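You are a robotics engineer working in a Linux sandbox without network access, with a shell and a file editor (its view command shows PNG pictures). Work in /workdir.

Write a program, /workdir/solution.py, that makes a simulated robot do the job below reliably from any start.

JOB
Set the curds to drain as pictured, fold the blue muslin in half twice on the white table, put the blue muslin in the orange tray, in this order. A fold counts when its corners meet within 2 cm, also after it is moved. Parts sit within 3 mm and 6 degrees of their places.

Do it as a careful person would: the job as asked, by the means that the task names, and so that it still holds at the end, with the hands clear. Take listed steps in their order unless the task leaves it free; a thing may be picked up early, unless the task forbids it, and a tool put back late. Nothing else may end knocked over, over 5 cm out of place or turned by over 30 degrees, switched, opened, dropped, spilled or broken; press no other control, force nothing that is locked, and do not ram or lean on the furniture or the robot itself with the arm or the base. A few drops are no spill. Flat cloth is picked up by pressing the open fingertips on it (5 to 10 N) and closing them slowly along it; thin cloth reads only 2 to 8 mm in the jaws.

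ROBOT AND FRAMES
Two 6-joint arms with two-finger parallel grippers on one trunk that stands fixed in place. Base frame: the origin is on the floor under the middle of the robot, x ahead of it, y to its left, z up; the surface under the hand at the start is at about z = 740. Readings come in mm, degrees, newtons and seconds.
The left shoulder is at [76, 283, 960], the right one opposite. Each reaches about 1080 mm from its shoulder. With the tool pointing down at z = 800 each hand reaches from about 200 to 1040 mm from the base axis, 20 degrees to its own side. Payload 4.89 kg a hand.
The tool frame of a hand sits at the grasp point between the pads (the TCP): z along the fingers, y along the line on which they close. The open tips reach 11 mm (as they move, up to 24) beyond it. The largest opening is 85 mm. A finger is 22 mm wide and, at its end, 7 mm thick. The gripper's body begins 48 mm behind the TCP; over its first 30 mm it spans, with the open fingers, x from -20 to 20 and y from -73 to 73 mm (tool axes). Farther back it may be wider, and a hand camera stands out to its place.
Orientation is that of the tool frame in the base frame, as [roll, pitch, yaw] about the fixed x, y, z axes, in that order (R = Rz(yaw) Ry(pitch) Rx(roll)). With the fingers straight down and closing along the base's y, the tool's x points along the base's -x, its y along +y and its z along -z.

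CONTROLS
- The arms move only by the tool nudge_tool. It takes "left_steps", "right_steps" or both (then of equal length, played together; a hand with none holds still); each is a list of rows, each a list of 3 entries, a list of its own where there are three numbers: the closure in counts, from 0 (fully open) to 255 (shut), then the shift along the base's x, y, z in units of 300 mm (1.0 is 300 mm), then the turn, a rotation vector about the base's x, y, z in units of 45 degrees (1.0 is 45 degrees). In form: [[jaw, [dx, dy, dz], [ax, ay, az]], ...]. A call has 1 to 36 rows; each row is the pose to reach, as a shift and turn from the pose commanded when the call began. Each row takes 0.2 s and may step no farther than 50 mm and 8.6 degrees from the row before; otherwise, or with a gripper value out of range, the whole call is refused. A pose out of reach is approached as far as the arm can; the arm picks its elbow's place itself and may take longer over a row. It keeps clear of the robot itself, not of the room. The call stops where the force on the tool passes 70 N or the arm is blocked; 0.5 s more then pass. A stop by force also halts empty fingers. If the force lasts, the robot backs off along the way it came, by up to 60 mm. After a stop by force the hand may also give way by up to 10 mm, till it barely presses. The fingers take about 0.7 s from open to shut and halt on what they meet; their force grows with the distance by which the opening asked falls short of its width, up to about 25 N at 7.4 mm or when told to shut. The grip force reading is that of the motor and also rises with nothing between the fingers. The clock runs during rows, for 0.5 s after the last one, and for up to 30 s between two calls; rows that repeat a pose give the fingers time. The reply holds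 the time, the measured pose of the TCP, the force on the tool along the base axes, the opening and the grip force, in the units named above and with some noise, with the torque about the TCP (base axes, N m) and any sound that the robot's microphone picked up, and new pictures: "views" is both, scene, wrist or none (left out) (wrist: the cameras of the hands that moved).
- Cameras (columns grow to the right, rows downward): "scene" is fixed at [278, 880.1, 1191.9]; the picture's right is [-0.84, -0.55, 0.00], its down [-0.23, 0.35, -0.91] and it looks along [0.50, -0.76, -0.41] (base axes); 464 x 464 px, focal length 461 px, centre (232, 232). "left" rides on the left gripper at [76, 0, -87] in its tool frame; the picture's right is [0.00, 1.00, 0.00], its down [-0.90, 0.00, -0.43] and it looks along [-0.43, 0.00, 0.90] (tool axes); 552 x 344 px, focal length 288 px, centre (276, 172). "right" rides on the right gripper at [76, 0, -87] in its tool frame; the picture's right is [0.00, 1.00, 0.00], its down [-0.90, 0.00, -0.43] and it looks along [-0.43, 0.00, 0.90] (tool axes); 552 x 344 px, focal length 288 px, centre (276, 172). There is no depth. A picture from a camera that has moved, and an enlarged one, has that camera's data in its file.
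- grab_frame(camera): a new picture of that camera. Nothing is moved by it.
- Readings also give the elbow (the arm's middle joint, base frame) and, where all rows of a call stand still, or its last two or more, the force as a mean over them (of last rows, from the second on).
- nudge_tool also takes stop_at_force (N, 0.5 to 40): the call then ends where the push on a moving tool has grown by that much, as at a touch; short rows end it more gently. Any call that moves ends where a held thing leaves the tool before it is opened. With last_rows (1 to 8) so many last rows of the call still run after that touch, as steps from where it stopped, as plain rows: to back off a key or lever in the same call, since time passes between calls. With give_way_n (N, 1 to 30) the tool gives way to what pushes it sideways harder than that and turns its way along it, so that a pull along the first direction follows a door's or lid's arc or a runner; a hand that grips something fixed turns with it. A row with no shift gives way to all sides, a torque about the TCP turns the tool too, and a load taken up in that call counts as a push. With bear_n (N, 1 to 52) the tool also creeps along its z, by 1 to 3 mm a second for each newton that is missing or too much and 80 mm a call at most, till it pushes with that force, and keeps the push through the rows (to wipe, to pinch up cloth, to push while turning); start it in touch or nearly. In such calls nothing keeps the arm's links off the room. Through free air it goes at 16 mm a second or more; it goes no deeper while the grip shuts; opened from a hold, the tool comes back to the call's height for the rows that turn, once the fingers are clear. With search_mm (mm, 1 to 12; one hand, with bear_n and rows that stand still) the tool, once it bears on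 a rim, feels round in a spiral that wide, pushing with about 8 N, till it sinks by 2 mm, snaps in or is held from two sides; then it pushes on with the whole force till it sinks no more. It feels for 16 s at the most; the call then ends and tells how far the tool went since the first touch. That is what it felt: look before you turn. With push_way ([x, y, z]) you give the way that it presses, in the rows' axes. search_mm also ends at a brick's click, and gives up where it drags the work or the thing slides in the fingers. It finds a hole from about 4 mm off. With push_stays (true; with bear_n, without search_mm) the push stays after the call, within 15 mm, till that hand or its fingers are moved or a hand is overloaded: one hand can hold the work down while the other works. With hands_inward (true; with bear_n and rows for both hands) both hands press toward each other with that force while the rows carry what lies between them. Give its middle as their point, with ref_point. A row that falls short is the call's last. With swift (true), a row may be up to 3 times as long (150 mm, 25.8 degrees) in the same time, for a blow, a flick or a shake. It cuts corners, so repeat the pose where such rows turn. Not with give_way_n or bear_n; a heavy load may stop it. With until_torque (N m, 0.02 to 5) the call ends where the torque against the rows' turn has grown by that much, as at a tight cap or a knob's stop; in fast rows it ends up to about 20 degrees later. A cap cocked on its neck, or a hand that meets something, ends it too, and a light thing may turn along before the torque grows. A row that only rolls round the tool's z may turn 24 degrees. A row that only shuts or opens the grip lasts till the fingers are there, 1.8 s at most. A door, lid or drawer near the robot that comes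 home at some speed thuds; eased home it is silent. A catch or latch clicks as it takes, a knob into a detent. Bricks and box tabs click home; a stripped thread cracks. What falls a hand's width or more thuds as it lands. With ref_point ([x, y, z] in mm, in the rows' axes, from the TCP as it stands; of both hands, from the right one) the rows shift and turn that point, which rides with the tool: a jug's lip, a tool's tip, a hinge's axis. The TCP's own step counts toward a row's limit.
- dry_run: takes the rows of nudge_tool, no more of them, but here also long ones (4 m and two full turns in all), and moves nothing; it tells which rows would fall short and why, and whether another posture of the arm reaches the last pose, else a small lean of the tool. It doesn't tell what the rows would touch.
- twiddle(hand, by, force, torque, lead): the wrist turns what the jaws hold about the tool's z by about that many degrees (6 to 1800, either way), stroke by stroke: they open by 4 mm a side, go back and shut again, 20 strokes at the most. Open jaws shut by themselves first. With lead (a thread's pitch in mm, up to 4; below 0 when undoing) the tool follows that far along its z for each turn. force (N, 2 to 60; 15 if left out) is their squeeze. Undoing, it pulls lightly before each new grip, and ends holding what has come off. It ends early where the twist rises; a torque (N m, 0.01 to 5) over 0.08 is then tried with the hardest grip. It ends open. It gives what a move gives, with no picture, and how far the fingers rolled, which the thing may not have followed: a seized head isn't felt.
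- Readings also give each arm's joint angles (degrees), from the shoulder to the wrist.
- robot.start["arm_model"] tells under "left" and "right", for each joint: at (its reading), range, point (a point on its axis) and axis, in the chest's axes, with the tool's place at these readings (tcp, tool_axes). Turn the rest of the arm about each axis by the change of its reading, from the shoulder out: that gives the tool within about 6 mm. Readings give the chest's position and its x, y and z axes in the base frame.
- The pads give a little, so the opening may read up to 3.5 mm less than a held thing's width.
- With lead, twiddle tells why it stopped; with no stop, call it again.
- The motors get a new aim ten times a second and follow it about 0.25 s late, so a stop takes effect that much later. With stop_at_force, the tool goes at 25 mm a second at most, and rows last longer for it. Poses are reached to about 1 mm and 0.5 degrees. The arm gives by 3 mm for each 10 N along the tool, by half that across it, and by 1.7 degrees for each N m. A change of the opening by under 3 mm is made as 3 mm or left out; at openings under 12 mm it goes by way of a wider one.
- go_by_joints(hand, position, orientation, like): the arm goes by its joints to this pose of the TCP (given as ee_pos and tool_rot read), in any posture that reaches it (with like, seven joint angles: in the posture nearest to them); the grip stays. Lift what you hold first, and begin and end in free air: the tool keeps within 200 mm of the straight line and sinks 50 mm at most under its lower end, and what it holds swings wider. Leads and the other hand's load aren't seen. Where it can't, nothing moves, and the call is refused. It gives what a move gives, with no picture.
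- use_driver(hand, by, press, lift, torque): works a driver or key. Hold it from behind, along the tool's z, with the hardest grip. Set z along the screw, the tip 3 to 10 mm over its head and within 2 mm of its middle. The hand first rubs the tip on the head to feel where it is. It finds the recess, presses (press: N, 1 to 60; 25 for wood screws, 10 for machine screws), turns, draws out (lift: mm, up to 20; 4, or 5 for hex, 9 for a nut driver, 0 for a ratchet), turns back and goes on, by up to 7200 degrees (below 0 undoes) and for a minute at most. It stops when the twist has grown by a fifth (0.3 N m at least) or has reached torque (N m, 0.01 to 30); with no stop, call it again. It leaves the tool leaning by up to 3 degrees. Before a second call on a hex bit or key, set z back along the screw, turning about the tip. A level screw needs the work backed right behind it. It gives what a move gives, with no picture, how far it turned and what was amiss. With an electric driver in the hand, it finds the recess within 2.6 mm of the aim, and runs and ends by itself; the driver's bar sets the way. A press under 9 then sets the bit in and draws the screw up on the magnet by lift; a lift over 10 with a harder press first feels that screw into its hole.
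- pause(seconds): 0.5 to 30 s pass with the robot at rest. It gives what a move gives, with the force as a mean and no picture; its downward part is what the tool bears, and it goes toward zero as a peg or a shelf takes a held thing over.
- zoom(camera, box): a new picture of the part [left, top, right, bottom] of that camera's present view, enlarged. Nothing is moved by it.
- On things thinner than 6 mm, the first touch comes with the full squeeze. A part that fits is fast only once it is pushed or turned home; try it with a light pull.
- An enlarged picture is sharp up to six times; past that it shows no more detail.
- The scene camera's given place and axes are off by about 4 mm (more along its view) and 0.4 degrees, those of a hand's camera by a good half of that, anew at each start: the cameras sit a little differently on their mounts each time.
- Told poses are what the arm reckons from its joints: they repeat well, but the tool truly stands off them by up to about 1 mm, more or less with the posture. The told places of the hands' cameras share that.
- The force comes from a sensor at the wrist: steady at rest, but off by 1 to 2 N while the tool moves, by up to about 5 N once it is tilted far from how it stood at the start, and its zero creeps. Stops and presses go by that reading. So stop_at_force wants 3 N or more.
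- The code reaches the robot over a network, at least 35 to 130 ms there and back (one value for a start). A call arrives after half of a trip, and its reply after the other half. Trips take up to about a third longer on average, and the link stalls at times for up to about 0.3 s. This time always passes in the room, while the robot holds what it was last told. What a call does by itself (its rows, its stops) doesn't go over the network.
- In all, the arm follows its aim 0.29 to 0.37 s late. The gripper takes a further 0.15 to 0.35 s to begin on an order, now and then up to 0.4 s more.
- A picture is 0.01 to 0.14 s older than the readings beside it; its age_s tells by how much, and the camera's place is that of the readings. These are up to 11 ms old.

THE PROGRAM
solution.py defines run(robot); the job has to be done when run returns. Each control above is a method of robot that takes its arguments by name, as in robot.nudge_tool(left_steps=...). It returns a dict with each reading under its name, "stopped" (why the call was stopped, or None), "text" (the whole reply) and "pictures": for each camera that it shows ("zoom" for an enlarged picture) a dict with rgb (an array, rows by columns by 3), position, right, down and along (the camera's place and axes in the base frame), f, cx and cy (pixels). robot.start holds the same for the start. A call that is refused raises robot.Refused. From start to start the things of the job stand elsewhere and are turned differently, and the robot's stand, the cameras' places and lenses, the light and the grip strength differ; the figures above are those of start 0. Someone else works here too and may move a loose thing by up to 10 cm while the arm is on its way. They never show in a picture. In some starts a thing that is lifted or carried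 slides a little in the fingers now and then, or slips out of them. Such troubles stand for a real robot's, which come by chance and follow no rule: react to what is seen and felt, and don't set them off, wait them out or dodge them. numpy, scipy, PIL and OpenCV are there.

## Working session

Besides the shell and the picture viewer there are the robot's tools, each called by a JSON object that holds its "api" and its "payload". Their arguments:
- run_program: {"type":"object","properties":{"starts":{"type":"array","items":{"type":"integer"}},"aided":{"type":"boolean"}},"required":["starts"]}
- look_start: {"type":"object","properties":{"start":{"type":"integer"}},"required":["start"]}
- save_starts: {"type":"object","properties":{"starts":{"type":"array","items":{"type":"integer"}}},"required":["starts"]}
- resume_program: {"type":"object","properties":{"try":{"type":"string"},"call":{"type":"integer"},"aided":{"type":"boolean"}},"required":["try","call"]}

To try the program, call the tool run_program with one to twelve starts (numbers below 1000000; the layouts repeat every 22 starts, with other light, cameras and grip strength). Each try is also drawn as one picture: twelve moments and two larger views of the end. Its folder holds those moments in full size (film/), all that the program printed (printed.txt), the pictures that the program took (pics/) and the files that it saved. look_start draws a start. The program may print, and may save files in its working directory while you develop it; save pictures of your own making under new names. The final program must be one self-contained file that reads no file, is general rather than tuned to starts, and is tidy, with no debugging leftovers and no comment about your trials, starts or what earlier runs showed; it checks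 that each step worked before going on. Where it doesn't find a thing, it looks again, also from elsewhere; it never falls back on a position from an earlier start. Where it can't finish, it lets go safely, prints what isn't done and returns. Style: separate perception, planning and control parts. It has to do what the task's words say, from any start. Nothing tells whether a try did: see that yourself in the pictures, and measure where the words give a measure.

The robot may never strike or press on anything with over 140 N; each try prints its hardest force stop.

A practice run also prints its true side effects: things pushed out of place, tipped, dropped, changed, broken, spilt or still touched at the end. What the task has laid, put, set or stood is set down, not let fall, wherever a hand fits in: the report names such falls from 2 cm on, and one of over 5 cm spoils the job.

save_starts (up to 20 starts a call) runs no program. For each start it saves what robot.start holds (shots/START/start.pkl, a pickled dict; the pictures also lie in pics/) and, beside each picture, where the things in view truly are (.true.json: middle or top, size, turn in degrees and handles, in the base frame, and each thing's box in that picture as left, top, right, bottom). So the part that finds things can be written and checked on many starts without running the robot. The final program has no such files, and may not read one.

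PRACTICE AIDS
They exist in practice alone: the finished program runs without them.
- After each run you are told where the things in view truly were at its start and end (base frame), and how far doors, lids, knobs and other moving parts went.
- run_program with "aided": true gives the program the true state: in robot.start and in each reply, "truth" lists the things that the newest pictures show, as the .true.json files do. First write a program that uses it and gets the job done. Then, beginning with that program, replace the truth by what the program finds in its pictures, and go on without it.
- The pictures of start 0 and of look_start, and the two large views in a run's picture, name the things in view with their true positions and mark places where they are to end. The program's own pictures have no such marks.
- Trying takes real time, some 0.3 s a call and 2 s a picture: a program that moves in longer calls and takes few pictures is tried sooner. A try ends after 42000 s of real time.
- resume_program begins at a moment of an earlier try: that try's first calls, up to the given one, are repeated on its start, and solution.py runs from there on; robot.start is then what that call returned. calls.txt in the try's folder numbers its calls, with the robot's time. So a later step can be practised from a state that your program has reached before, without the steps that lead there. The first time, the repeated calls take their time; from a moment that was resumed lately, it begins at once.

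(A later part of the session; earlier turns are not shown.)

```bash
cd /workdir; ls; ls dev dev/src; wc -l dev/src/*; cat dev/conf.py; cat dev/mk.sh; cat dev/src/a_head.py dev/src/d_sheet.py dev/src/g_muslin.py
```

```text
__pycache__
dev
pics
runs
shots
solution.py
start0
dev:
a1.py
a2.py
a3.py
a4.py
a5.py
a6.py
a7.py
a8.py
a9.py
b1.py
b2.py
b3.py
b4.py
b5.py
b6.py
cl.py
conf.py
e1.py
e10.py
e11.py
e2.py
e3.py
e4.py
e5.py
e6.py
e7.py
e8.py
e9.py
g.png
grid.py
lib0.py
lib1.py
m1.png
m2.png
m3.png
mk.sh
mont.py
mounts.pkl
p1.py
pk.py
src
st.py
util.py

dev/src:
a_head.py
b_see.py
c_held.py
c_map.py
d_plan.py
d_sheet.py
e_control.py
f_press.py
g_muslin.py
y_run.py
z_dev.py
   85 dev/src/a_head.py
  216 dev/src/b_see.py
   93 dev/src/c_held.py
   65 dev/src/c_map.py
  155 dev/src/d_plan.py
   53 dev/src/d_sheet.py
  126 dev/src/e_control.py
  217 dev/src/f_press.py
  228 dev/src/g_muslin.py
   14 dev/src/y_run.py
   53 dev/src/z_dev.py
 1305 total
MODE = "cloth"
VARIANTS = {0: dict(arc='a', inset=10, trail=45, drop=24), 1: dict(arc='b', inset=10, trail=60, drop=36), 2: dict(arc='c', inset=10), 3: dict(arc='d', inset=10, gape=16),
            4: dict(arc='a', tilt=2.5, trail=60, drop=36), 5: dict(arc='b', tilt=2.5), 6: dict(arc='c', tilt=2.5, gape=16), 7: dict(arc='d', tilt=2.5, trail=45, drop=24),
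            8: dict(arc='a', inset=10, tilt=2.5), 9: dict(arc='b', inset=10, tilt=2.5, gape=16, trail=60, drop=32), 10: dict(arc='c', inset=10, tilt=2.5, trail=45, drop=24), 11: dict(arc='d', inset=10, tilt=2.5, trail=60, drop=36)}
cd /workdir; cat dev/src/[a-y]_*.py > solution.py; [ "$1" = final ] || { sed '/^#CONF/r dev/conf.py' dev/src/z_dev.py >> solution.py; }; python3 -m py_compile solution.py
"""Sets the curds to drain, folds the muslin in half twice and lays it in the tray.

Lengths are in mm, angles in degrees, and places in the robot's base frame.
The file has four parts: perception, planning, control, and the steps of the job.
"""
import itertools
import math
from collections import namedtuple

import cv2
import numpy as np
from scipy import ndimage
from scipy.optimize import least_squares
from scipy.spatial.transform import Rotation

X, Y, Z = np.eye(3)
TABLE = 740.0
COLOURS = ("green", "yellow", "red")

# A round outline: its colour, its radius, its lower and upper end above the part's foot,
# for a hole the colour that lies around it, and whether the pale ground shows through its middle.
Round = namedtuple("Round", "colour radius low high within hollow", defaults=(None, False))
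RING = {colour: Round(colour, 33.5, 8.0, 20.0, hollow=True) for colour in COLOURS}
BAR_HOLE = Round("shade", 7.5, 12.0, 12.0, "wood")
PITCH = 86.0

# A kind of part: the outline it is known by, its width in the jaws, the heights above its foot of the
# fingertips and of the pads' middle, and the heights of its foot where it enters its place and where it rests.
Kind = namedtuple("Kind", "outline width tips pads entry seat")
KINDS = {
    **{colour + " mould": Kind(Round(colour, 29.0, 0.0, 60.0), 58.0, 30.0, 46.0, 760.0, 748.0) for colour in COLOURS},
    "follower": Kind(Round("dark", 25.0, 0.0, 5.0), 13.0, 30.0, 46.0, 808.0, 792.0),
    "bar": Kind(BAR_HOLE, 30.0, 2.5, 7.0, 852.0, 811.0),
    "weight": Kind(Round("black", 7.25, 19.0, 19.0, "pale"), 42.0, 3.0, 13.0, 852.0, 823.0),
}
Part = namedtuple("Part", "kind foot direction")

TRAY_SIDE, TRAY_HEIGHT, TRAY_FLOOR = 220.0, 30.0, 4.0
Box = namedtuple("Box", "centre size yaw")
# The table's edge toward the robot. In its frame x leads onto the table, y along it to the left and z up.
Edge = namedtuple("Edge", "origin yaw")


class Trouble(Exception):
    """The job cannot go on."""


class Mishap(Trouble):
    """A step did not work out, but may be tried again."""


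def vec(*values):
    return np.array(values, float)


def unit(v):
    return v / np.linalg.norm(v)


def turn(axis, degrees):
    return Rotation.from_rotvec(np.asarray(axis, float) * degrees, degrees=True).as_matrix()


def heading(v):
    return math.degrees(math.atan2(v[1], v[0]))


def toward(degrees):
    return turn(Z, degrees) @ X


def level(point, z):
    return vec(point[0], point[1], z)


def apart(a, b):
    """Distance between two places as seen from above."""
    return math.hypot(a[0] - b[0], a[1] - b[1])


def circle(count):
    angles = np.linspace(0, 2 * np.pi, count, endpoint=False)
    return np.stack([np.cos(angles), np.sin(angles), 0 * angles], 1)


def at_tips(hand, tips, rotation, opening=None):
    """The pose with the nearly shut fingertips at `tips`, leaning outward as far as the arm's reach needs."""
    sideways = np.cross(unit(level(tips - vec(60, 420 * SIDE[hand], 0), 0)), Z)
    for lean in range(45):
        leaning = turn(sideways, lean) @ rotation
        pose = Pose(tips - SHUT_TIPS * leaning[:, 2], leaning, opening)
        if spare_reach(hand, pose.position, leaning) > 10:
            break
    return pose


def clamp_tool(roll, lean=CLAMP_LEAN, bearing=0.0):
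    """Fingers pointing onto the table from outside its edge; with a roll of 90 either way they close up and down."""
    return turn(Z, bearing) @ turn(Y, -lean) @ tool(roll)


ARCS = dict(a=((.03, .1), (.11, .215), (.27, .325), (.5, .375), (.69, .34), (.86, .24), (.955, .13), (.99, .05), (1, 0)),
            b=((.05, .07), (.15, .18), (.3, .31), (.5, .4), (.69, .35), (.86, .24), (.955, .13), (.99, .05), (1, 0)),
            c=((.05, .07), (.15, .18), (.3, .31), (.5, .4), (.69, .31), (.84, .17), (.94, .08), (.98, .03), (1, 0)),
            d=((.06, .06), (.17, .15), (.32, .25), (.5, .31), (.69, .28), (.86, .2), (.955, .11), (.99, .05), (1, 0)))


def fold_arc(start, end):
    """The way of a corner that is folded over, low enough to leave the cloth slack."""
    return [start + (end - start) * share + Z * rise * apart(start, end) for share, rise in ARCS[TUNE['arc']]]


def midline(outline):
    """The ends of the line along which a flat cloth folds corner on corner, the left one first."""
    corners = corners_of(outline, box_of(outline).yaw)
    across = unit(unit(corners[3] - corners[1]) + unit(corners[0] - corners[2]))
    offsets = outline - corners.mean(0)
    along = offsets[np.abs(offsets @ np.cross(across, Z)) < 10] @ across
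    return [corners.mean(0) + across * end for end in (along.max(), along.min())]


def near_corner(outline, side):
    """The corner that just encloses all layers at the near left (side 1) or near right (side -1) of a folded cloth."""
    near = outline[np.linalg.norm(outline - corners_of(outline)[0 if side > 0 else 1], axis=1) < 22]
    return vec(near[:, 0].min(), side * (side * near[:, 1]).max(), 0)


def crease_corner(outline, inset):
    """The point of a folded cloth's left edge that lies `inset` from its crease; all in the edge's frame."""
    from_left = outline[:, 1].max() - outline[:, 1]
    x = outline[(from_left > 20) & (from_left < 50), 0].max() - inset
    return vec(x, outline[np.abs(outline[:, 0] - x) < 10, 1].max(), 0)


def lies_within(outline, tray):
    return np.abs((outline - tray.centre) @ turn(Z, tray.yaw))[:, :2].max() < TRAY_SIDE / 2


# ----------------------------------------------------------- the job: muslin

TUNE = dict(jump=0.0, inset1=6.0, slant=1.0, drift=22.0, sweep=12.0, lean1=30.0, back=0.0, arc='a', tilt=0.0, gape=26.0, over=23.0, ahead=3.0, high=16.0, side=0.0, pitch=-15.0, bearing=25.0, first=-130.0, last=60.0, trail=50.0, wide=60.0, inset=16.0, drop=28.0)


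class Muslin:
    """Folds the muslin twice, with its corners over the table's edge where they can be clamped, and stows it."""

    CLOTH_AREAS = (vec(830, -120, TABLE), vec(800, 20, TABLE), vec(760, -200, TABLE))
    TRAY_AREAS = (vec(860, -440, TABLE), vec(800, -300, TABLE), vec(760, -540, TABLE))

    def __init__(self, hands):
        self.hands = hands
        self.edge = None
        self.side = None

    def from_edge(self, points):
        return (points - self.edge.origin) @ turn(Z, self.edge.yaw)

    def in_base(self, point):
        return self.edge.origin + turn(Z, self.edge.yaw) @ point

    def pose(self, hand, tips, rotation, opening=None):
        """The pose for fingertips and an orientation that are given in the frame of the table's edge."""
        return at_tips(hand, self.in_base(tips), turn(Z, self.edge.yaw) @ rotation, opening)

    def view_from(self, hand, tips, yaw):
        self.hands.travel(hand, at_tips(hand, tips, tool(yaw), 85.0), 880.0)
        return self.hands.look(hand)

    def holds(self, *hands):
        return all(0.9 < self.hands.opening(hand) < 12 for hand in hands)

    def find_flat(self):
        """The outline of the open cloth; the table's edge is measured with it."""
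        areas = list(self.CLOTH_AREAS)
        for _ in range(5):
            area = areas.pop(0) if areas else area
            views = [self.view_from("left", area + offset, -90) for offset in (vec(-110, 100, 260), vec(-80, -40, 255))]
            outline, whole = find_patch(views, "blue", level(area, TABLE + 1), 330)
            for view in views: KEEP("flat", view, self.hands)
            if outline is None:
                continue
            self.edge = find_table_edge(views, outline[outline[:, 0].argmin()] * X + area[1] * Y)
            if whole and self.edge:
                return outline
            areas.insert(0, level(box_of(outline).centre, TABLE))
        raise Trouble("the muslin was not found")

    def find_folded(self, along):
        """The outline of the cloth at the table's edge, in the edge's frame."""
        for rise in (260, 320):
            view = self.view_from("left", self.in_base(vec(25, along, rise)), self.edge.yaw)
            outline, whole = find_patch([view], "blue", self.in_base(vec(80, along, 3)), 330)
            KEEP("folded", view, self.hands)
            if whole:
                return self.from_edge(outline) * vec(1, 1, 0)
        raise Trouble("the muslin is not where it was laid")

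    def pinch_midline(self):
        """Pinches the open cloth at both ends of its middle line. Returns the two places in the edge's frame."""
        hands = self.hands
        for _ in range(3):
            hands.travel("right", Pose(vec(620, -480, 1000), tool(), 85.0))
            outline = self.from_edge(self.find_flat()) * vec(1, 1, 0)
            left, right = midline(outline)
            self.side, across = apart(left, right), unit(left - right)
            spots = {"left": left - TUNE['inset1'] * across, "right": right + TUNE['inset1'] * across}
            spots = {hand: spot - TUNE['back'] * np.cross(across, Z) for hand, spot in spots.items()}
            print("FLAT", self.edge, corners_of(outline)[:, :2].ravel(), spots)

            def over(rise, opening=35.0):
                return {hand: self.pose(hand, spot + rise * Z, tool(heading(across)), opening) for hand, spot in spots.items()}

            for hand, pose in over(150).items():
                hands.travel(hand, pose)
            hands.move({hand: [over(rise)[hand] for rise in (45, 12, 4)] for hand in spots}, hold=1)
            hands.pinch({hand: np.zeros(3) for hand in spots})
            if self.holds(*spots):
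                return spots
            print("Trying again: the muslin is not in both hands")
            hands.move({hand: [over(rise)[hand] for rise in (1, 20, 150)] for hand in spots}, 25.0)
        raise Trouble("the muslin could not be pinched up")

    def fold_once(self, limit):
        """Lifts the cloth by its middle line and draws it over the table's edge, its middle no farther left than `limit`."""
        hands = self.hands
        spots = self.pinch_midline()
        middle, span = (spots["left"] + spots["right"]) / 2, spots["left"] - spots["right"]
        half = np.linalg.norm(span) / 2 - 1
        along = min(middle[1], self.from_edge(limit)[1])
        end = self.side / 2 - 12 - TUNE['over']

        def both(places, step, yaw=90.0 - TUNE['slant'], opening=None, hold=0, lean=0.0):
            hands.move({hand: [self.pose(hand, place + toward(yaw) * half * SIDE[hand], turn(Y, lean) @ tool(yaw), opening)
                               for place in places] for hand in SIDE}, step, hold)

        both([middle + 30 * Z, middle + 160 * Z], 18.0, heading(span), hold=2)
        NOTE("lift", hands)
        both([vec(x, along, z) for x, z in ((-43, 160), (-43, 60), (-3, 40))], 25.0)
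        both([vec(x, along, z) for x, z in ((end - 40, 25), (end, 12))], 25.0, lean=TUNE['lean1'])
        held = self.holds(*SIDE)
        NOTE("lay", hands)
        both([vec(end, along, 12)], 25.0, opening=30.0, hold=1, lean=TUNE['lean1'])
        both([vec(end + x, along, z) for x, z in ((8, TUNE['sweep']), (45, TUNE['sweep']), (50, 30), (20, 140))], 30.0)
        NOTE("fold1", hands)
        hands.move({"left": [self.pose("left", vec(55, along + 170, 200), tool(40), 85.0)] * 2,
                    "right": [self.pose("right", vec(35, along - 220, 170), tool(90)),
                              self.pose("right", vec(-60, along - 140, 120), clamp_tool(90, 40), 40.0)]})
        outline = self.find_folded(along + 40)
        print("FOLD1", held, corners_of(outline)[:, :2].ravel(), box_of(outline))
        if not held or np.abs(box_of(outline).size - vec(self.side / 2, self.side) - 6).max() > 16:
            raise Trouble("the first fold came out askew")
        return outline

    def clamp(self, tips, roll, bearing, opening):
        """Shuts the right hand on the corners that stand out over the table's edge."""
        rotation, inward = clamp_tool(roll, bearing=bearing), toward(bearing)
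        for deeper in (0.0, 3.0):
            way = [self.pose("right", tips + inward * x + z * Z, rotation, opening) for x, z in ((-48, -2), (deeper, -1))]
            self.hands.move({"right": way}, 35.0, hold=1)
            self.hands.move({"right": [self.pose("right", tips + inward * deeper, rotation)]})
            self.hands.shut("right")
            if self.holds("right"):
                return
            print("Trying again: the muslin's corners are not in the hand")
            self.hands.set_opening("right", opening)
        raise Trouble("the muslin's corners could not be clamped")

    def pinch_corner(self, spot):
        """Pinches both layers at the cloth's left edge, with the outer finger doing all the closing."""
        hands = self.hands
        for gap in (4.0, 7.0, 2.0):
            hands.move({"left": [self.pose("left", spot + vec(0, gap - 20, z), turn(X, -TUNE['tilt']) @ tool(), 40.0) for z in (130, 14, 4)]}, hold=1)
            hands.pinch({"left": -TUNE['drift'] * toward(self.edge.yaw + 90)})
            if self.holds("left"):
                return spot + (gap - 18 - TUNE['drift']) * Y
            print("Trying again: the muslin's crease is not in the hand")
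            hands.set_opening("left", 30.0)
            hands.shift("left", 30 * Z)
        raise Trouble("the muslin's crease could not be pinched up")

    def fold_again(self, outline):
        """Takes the left end of the folded cloth in both hands and lays it on the right end."""
        hands = self.hands
        near_left, near_right = near_corner(outline, 1), near_corner(outline, -1)
        mirror = (near_left[1] + near_right[1]) / 2

        def opposite(point):
            return vec(point[0] + near_right[0] - near_left[0], 2 * mirror - point[1], 0)

        corner = vec(-3, near_left[1] - 16, 1)
        hands.move({"right": [self.pose("right", corner + vec(-50, 0, 40), clamp_tool(90), 50.0)]}, 40.0)
        self.clamp(corner, 90, 0, 50.0)
        NOTE("clampA", hands)
        crease = self.pinch_corner(crease_corner(outline, TUNE['inset']))
        NOTE("pinchB", hands)
        corner_end, crease_end = opposite(corner) + vec(TUNE['ahead'], TUNE['side'], TUNE['high']), opposite(crease) + vec(0, 6, 14)
        rolls = (70, 45, 17, -8, -30, -58, -80, -87, -90)
        pitches = [turn(X, TUNE['pitch'] * share) @ tool() for share in (0, 0, 0, 0.25, 0.45, 0.65, 0.85, 0.95, 1)]
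        ways = {"left": [self.pose("left", tips, pitch) for tips, pitch in zip(fold_arc(crease, crease_end), pitches)],
                "right": [self.pose("right", tips, clamp_tool(roll)) for tips, roll in zip(fold_arc(corner, corner_end), rolls)]}
        for k in (0, 3, 6):
            hands.move({hand: way[k:k + 3] for hand, way in ways.items()}, 22.0, hold=k // 6)
            NOTE("mid", hands)
        NOTE("arc", hands)
        held = self.holds(*SIDE)
        hands.set_opening("left", 30.0)
        hands.move({"left": [self.pose("left", crease_end + vec(0, -15, 25), pitches[-1]),
                             self.pose("left", crease_end + vec(0, -15, 60), tool()),
                             self.pose("left", vec(25, mirror - 50, 190), tool(), 85.0)]}, 35.0)
        NOTE("leftoff", hands)
        hands.set_opening("right", 16.0)
        NOTE("open", hands)
        hands.move({"right": [self.pose("right", corner_end + vec(x, 0, z), clamp_tool(-90), opening)
                              for x, z, opening in ((-15, -2, None), (-50, -4, None), (-58, -14, 45.0))]}, 25.0)
        outline = self.find_folded(mirror - 50)
        NOTE("fold2", hands)
        print("FOLD2", held, corners_of(outline)[:, :2].ravel(), box_of(outline))
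        if not held or np.abs(box_of(outline).size - self.side / 2 - 12).max() > 20:
            raise Trouble("the second fold came out askew")
        return outline

    def find_tray(self):
        for area in self.TRAY_AREAS:
            views = [self.view_from("right", area + vec(-80, 0, 320), 0)]
            tray = find_tray(views, area, 280)
            if not tray:
                views.append(self.view_from("right", area + vec(-20, 80, 300), -90))
                tray = find_tray(views, area, 280)
            if tray:
                return tray
        raise Trouble("the tray was not found")

    def stow(self, outline, tray):
        """Lifts the folded cloth by its four corners and lays it along a diagonal of the tray."""
        hands, bearing = self.hands, TUNE['bearing']
        hands.travel("left", Pose(vec(600, 250, 1000), tool()))
        corner = vec(-3 - 11 * math.sin(math.radians(bearing)), near_corner(outline, -1)[1] + 22, 1)
        self.clamp(corner, -90, bearing, TUNE['wide'])
        NOTE("clamp4", hands)
        hands.move({"right": [self.pose("right", corner + toward(45) * run + rise * Z, clamp_tool(-90, lean, bearing))
                              for run, rise, lean in ((0, 20, 51), (15, 80, 30), (50, 160, 12), (90, 225, 0))]}, 25.0)
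        way_in = min(tray.yaw + 45 + 90 * np.arange(-3, 2), key=lambda course: abs(course + 130))
        yaw = way_in + 90 - 0.6 * (45 - bearing)

        def over_tray(run, rise, lean=0.0, opening=None):
            rotation = turn(toward(way_in + 90), lean) @ tool(yaw)
            return at_tips("right", level(tray.centre, TABLE + rise) + toward(way_in) * run, rotation, opening)

        first, last, trail = TUNE['first'], TUNE['last'], TUNE['trail']
        hands.move({"right": [over_tray(first, 225)]}, 25.0, hold=2)
        NOTE("hang", hands); KEEP("hang", hands.look("right"), hands)
        if not self.holds("right"):
            raise Trouble("the muslin left the fingers")
        hands.move({"right": [over_tray(first + (last - first) * share, rise, trail * share) for share, rise
                              in ((0.05, 185), (0.4, 120), (0.775, 60), (1.0, TUNE['drop']))]}, 22.0)
        NOTE("laid", hands); PEEK(hands, "laid", 130)
        hands.set_opening("right", TUNE['gape'])
        NOTE("gape", hands)
        hands.move({"right": [over_tray(last + 12, TUNE['drop'] + 12, trail), over_tray(last + 40, TUNE['drop'] + 32, trail), over_tray(last + 30, 120)]}, 30.0)
        view = self.view_from("right", level(tray.centre - 70 * X, TABLE + 270), 0)
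        KEEP("end", view, hands)
        outline, whole = find_patch([view], "blue", level(tray.centre, TABLE + TRAY_FLOOR + 4), 200)
        print("END", whole and (box_of(outline), lies_within(outline, find_tray([view], tray.centre, 200) or tray)))
        NOTE("end", hands); PEEK(hands, "end", 130)
```

```bash
cd /workdir; cat dev/src/e_control.py dev/src/y_run.py dev/src/z_dev.py; cat dev/st.py
```

```text
# ------------------------------------------------------------------- control

PINCH_FORCE = 7.0


def counts(opening):
    return float(np.clip((85.1 - opening) * 3.0, 0, 255))


class Hands:
    """Moves the two hands through poses and takes pictures with their cameras."""

    def __init__(self, robot):
        self.robot = robot
        self.state = robot.start
        self.asked = {hand: self.opening(hand) for hand in SIDE}
        self.mount = {hand: np.zeros(7) for hand in SIDE}

    def pose(self, hand):
        rotation = Rotation.from_euler("xyz", self.state[hand + "_tool_rot"], degrees=True).as_matrix()
        return Pose(np.array(self.state[hand + "_ee_pos"], float), rotation)

    def opening(self, hand):
        return self.state[hand + "_grip_width"]

    def fill_in(self, ways, step):
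        """Cuts the hands' ways into rows that are short enough and take the same time for both hands."""
        rows = {hand: [self.pose(hand)._replace(opening=self.asked[hand])] for hand in ways}
        for targets in zip(*ways.values()):
            legs = [(rows[hand][-1], target) for hand, target in zip(ways, targets)]
            turns = [Rotation.from_matrix(b.rotation @ a.rotation.T).as_rotvec(degrees=True) for a, b in legs]
            count = max([1] + [math.ceil(np.linalg.norm(b.position - a.position) / step - 0.05) for a, b in legs]
                        + [math.ceil(np.linalg.norm(spin) / 8) for spin in turns])
            for hand, (a, b), spin in zip(ways, legs, turns):
                opening = a.opening if b.opening is None else b.opening
                rows[hand] += [Pose(a.position + (b.position - a.position) * k, turn(spin, k) @ a.rotation,
                                    a.opening + (opening - a.opening) * k) for k in np.arange(1, count + 1) / count]
        return {hand: poses[1:] for hand, poses in rows.items()}

    def send(self, rows, **options):
        steps = {}
        for hand, poses in rows.items():
            now = self.pose(hand)
            steps[hand + "_steps"] = [
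                [round(counts(pose.opening)), ((pose.position - now.position) / 300).tolist(),
                 (Rotation.from_matrix(pose.rotation @ now.rotation.T).as_rotvec(degrees=True) / 45).tolist()]
                for pose in poses]
            self.asked[hand] = poses[-1].opening
        self.state = self.robot.nudge_tool(**steps, **options)
        return self.state["stopped"]

    def attempt(self, ways, step=45.0, hold=0, **options):
        """Runs the hands through their ways. Returns why they were stopped, or None."""
        rows = {hand: poses + poses[-1:] * hold for hand, poses in self.fill_in(ways, step).items()}
        total = len(next(iter(rows.values())))
        size = math.ceil(total / math.ceil(total / 36))
        for first in range(0, total, size):
            part = {hand: poses[first:first + size] for hand, poses in rows.items()}
            stopped = self.send(part, **options)
            if stopped:
                return stopped
            for hand, poses in part.items():
                if np.linalg.norm(self.pose(hand).position - poses[-1].position) > 9 and "bear_n" not in options:
                    return f"the {hand} hand fell short"
        return None

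    def move(self, ways, step=45.0, hold=0):
        """Runs the hands through their ways, which have to be free."""
        stopped = self.attempt(ways, step, hold)
        if stopped:
            raise Mishap(stopped)

    def travel(self, hand, target, safe=920.0):
        """Takes an empty hand to a pose, over everything that stands on the table."""
        here = self.pose(hand)
        low, high = (level(pose.position, max(pose.position[2], safe)) for pose in (here, target))
        halfway = tool((yaw_of(here.rotation) + yaw_of(target.rotation)) / 2)
        way = [here._replace(position=low)] if here.position[2] < safe - 5 else []
        if abs(yaw_of(here.rotation) - yaw_of(target.rotation)) > 120:
            way.append(Pose((low + high) / 2 - 40 * X, halfway))
        if target.position[2] < safe - 5:
            way.append(target._replace(position=high))
        self.move({hand: way + [target]}, hold=1)

    def set_opening(self, hand, opening):
        return self.attempt({hand: [self.pose(hand)._replace(opening=opening)]}, hold=1)

    def shut(self, hand, **options):
        """Shuts the fingers; cloth that gives way between them can end that early."""
        for _ in range(3):
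            if not self.attempt({hand: [self.pose(hand)._replace(opening=0.0)]}, hold=2, **options):
                return

    def pinch(self, drifts):
        """Presses the open fingertips on cloth and closes them slowly, while each hand shifts by its drift."""
        self.attempt({hand: [self.pose(hand)] for hand in drifts}, hold=4, bear_n=PINCH_FORCE)
        count = round(max(map(self.opening, drifts)) / 3.4)
        ways = {}
        for hand, drift in drifts.items():
            here = self.pose(hand)
            openings = self.opening(hand) * (1 - np.arange(1, count + 2) / count)
            ways[hand] = [Pose(here.position + drift * min(1.0, k / count), here.rotation, opening * (opening > TUNE['jump']))
                          for k, opening in enumerate(openings)]
        if self.attempt(ways, bear_n=PINCH_FORCE):
            for hand in drifts:
                self.shut(hand, bear_n=PINCH_FORCE)

    def shift(self, hand, by, step=45.0):
        pose = self.pose(hand)
        self.move({hand: [Pose(pose.position + by, pose.rotation)]}, step)

    def look(self, hand):
        picture = self.robot.grab_frame(camera=hand)["pictures"][hand]
        return View(picture, self.opening(hand), self.mount[hand])

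    def enlarge(self, hand, view, points):
        """An enlarged picture of the part of the present view that holds the points."""
        size = vec(*view.rgb.shape[1::-1])
        pixels = view.project(points)
        half = size / 2 * np.clip(((np.ptp(pixels, axis=0) + 16) / size).max(), 1 / 6, 1)
        middle = np.clip((pixels.min(0) + pixels.max(0)) / 2, half, size - half)
        box = [int(value) for value in (*(middle - half), *(middle + half))]
        picture = self.robot.zoom(camera=hand, box=box)["pictures"]["zoom"]
        return View(picture, self.opening(hand), self.mount[hand])


def run(robot):
    hands = Hands(robot)
    hands.travel("right", Pose(vec(620, -480, 1000), tool(), 85.0))
    press, muslin = Press(hands), Muslin(hands)
    if MODE == "cloth":
        press.locate_rings(press.survey(press.VIEWPOINTS[1:2]))
    else:
        press.build()
    if MODE == "press":
        return
    tray = muslin.find_tray()
    outline = muslin.fold_once(press.rings["green"] - 230 * Y)
    outline = muslin.fold_again(outline)
    muslin.stow(outline, tray)
import json, pickle, traceback
np.set_printoptions(precision=1, suppress=True, linewidth=200)
LOG = open('log.txt', 'w'); REC = []; TRUTH = [None]
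def print(*a):
    LOG.write(' '.join(str(x) for x in a) + '\n'); LOG.flush()
def KEEP(tag, view, hands, *more):
    REC.append(dict(tag=tag, pic=dict(rgb=view.rgb.astype(np.uint8), position=view.told_origin, right=view.told_axes[0], down=view.told_axes[1], along=view.told_axes[2], f=view.told_focal, cx=view.centre[0], cy=view.centre[1]), opening=view.opening, mount=dict(hands.mount), pose={h: tuple(hands.pose(h)[:2]) for h in SIDE}, truth=TRUTH[0], more=more))
    print('KEEP', len(REC) - 1, tag)
class Spy:
    def __init__(s, robot):
        s.robot = robot; s.start = robot.start; s.Refused = robot.Refused; s.known = []; s.n = 0; s.cloth = None; s.see(robot.start, True)
    def see(s, r, quiet=False):
        T = r.get('truth') or []
        if T: TRUTH[0] = T
        for t in T:
            if t['name'] == 'blue muslin':
                C = np.array(t['own_corners'])
                if s.cloth is None or np.abs(C - s.cloth).max() > 3:
                    s.cloth = C; print('   CLOTH', C.astype(int).tolist(), t['top_z'], t['lies_open'])
            elif 'centre' in t:
                key = (t['name'], t['centre'], t['tilt'])
                if key not in s.known:
                    s.known.append(key)
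                    if not quiet: print('   T', t['name'], [int(x) for x in t['centre']], t['yaw'], 'tilt', t['tilt'])
    def __getattr__(s, name):
        def call(**kw):
            r = getattr(s.robot, name)(**kw); s.n += 1
            if name in ('nudge_tool', 'pause'):
                for h in ('left', 'right'):
                    if h + '_steps' in kw:
                        print('#%d' % s.n, r['time'], h, r[h + '_ee_pos'], r[h + '_tool_rot'], 'F', r[h + '_force'], 'w', r[h + '_grip_width'], r[h + '_grasp_force'], (r['stopped'] or '')[:60], r.get('sound', ''))
            s.see(r); return r
        return call
def NOTE(tag, hands):
    t = [t for t in hands.state.get('truth', []) if t['name'] == 'blue muslin']
    if t: print('NOTE', tag, json.dumps([t[0]['own_corners'], t[0]['top_z'], [hands.state[h + '_grip_width'] for h in SIDE], [hands.state[h + '_grasp_force'] for h in SIDE]]))
def PEEK(hands, tag, half):
    robot = hands.robot; pic = robot.start['pictures'].get('scene') or robot.grab_frame(camera='scene')['pictures']['scene']
    pose = hands.pose('right'); P = pose.position + 24 * pose.rotation[:, 2]
    P = P - 100 * Z if tag == 'hang' else level(P + (70 * X if tag == 'end' else 0), 755)
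    u, v = View(pic, 85).project(P); w = max(39, half * pic['f'] / np.linalg.norm(P - pic['position']))
    u = np.clip(u, w, 464 - w); v = np.clip(v, w, 464 - w); print('PEEK', tag)
    robot.cloth = None
    r = robot.zoom(camera='scene', box=[int(u - w), int(v - w), int(u + w), int(v + w)])
    KEEP('peek ' + tag, View(r['pictures']['zoom'], 85), hands)
STARTS={(606,349):0,(642,390):1,(623,270):2,(690,405):3,(687,326):4,(560,331):5,(376,645):6,(515,328):7,(675,423):8,(369,643):9,(652,351):10,(619,328):11}
#CONF
_run = run
def run(robot):
    p = robot.start['left_ee_pos']; v = VARIANTS.get(STARTS.get((int(p[0]), int(p[1]))), {}); TUNE.update(v); print('VAR', v)
    try: _run(Spy(robot))
    except Exception: print(traceback.format_exc())
    pickle.dump(REC, open('rec.pkl', 'wb'))
import sys,glob,json,re,itertools,numpy as np
np.set_printoptions(precision=0,suppress=True,linewidth=200)
tags=sys.argv[2].split(',') if len(sys.argv)>2 else None
f=lambda v:'('+','.join('%d'%round(x) for x in v)+')'
for d in sorted(glob.glob('/workdir/runs/%s_start*'%sys.argv[1]),key=lambda s:int(s.split('start')[1])):
    out=[]
    for l in open(d+'/log.txt'):
        if l.startswith('VAR'): out.append(l[4:].strip().replace("'","").replace(': ','='))
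        if l.startswith('Trying') or 'Trouble:' in l or 'Mishap:' in l or 'Error' in l or l.startswith('Not done'): out.append('<'+l.strip()[-50:]+'>')
        if not l.startswith('NOTE'): continue
        _,tag,j=l.split(' ',2); C,top,w,F=json.loads(j); C=np.array(C)
        if tags and tag not in tags: continue
        A=(C[0]+C[3])/2; B=(C[1]+C[2])/2; sp=max(np.linalg.norm(a-b) for a,b in itertools.combinations(C,2))
        if tag in('lift','lay'): out.append('%s dA%s dB%s w%s F%s'%(tag,f(C[0]-C[3]),f(C[1]-C[2]),w,f(F)))
        elif tag=='fold1': out.append('%s A%s B%s dA%s dB%s'%(tag,f(A-[601,0,741]),f(B-[601,0,741]),f(C[0]-C[3]),f(C[1]-C[2]))); B1=B
        elif tag in('clampA','pinchB'): out.append('%s B+%s w%s'%(tag,f((B-B1)[:2]),w[tag=='clampA']))
        elif tag=='mid': out.append('B+%s'%f((B-B1)[:2]))
        elif tag in('hang','laid','gape','end'): out.append('%s *%.0f* e%s%s'%(tag,sp,f(A-B),' w%s'%w[1] if tag=='hang' else ' top%d'%top if tag=='end' else ''))
        else: out.append('%s *%.0f* e%s'%(tag,sp,f(A-B))+(' B%s dA%s dB%s'%(f((B-[601,0,741])[::2]),f(C[0]-C[3]),f(C[1]-C[2])) if tag=='fold2' else ' w%s'%w[1] if tag=='clamp4' else ''))
    L=[l for l in open(d+'/log.txt') if 'T cloth tray' in l or 'T orange tray' in l]
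    if len(L)>1: out.append('TRAYMOVED')
    print(d.split('start')[1]+':',' | '.join(out))
```

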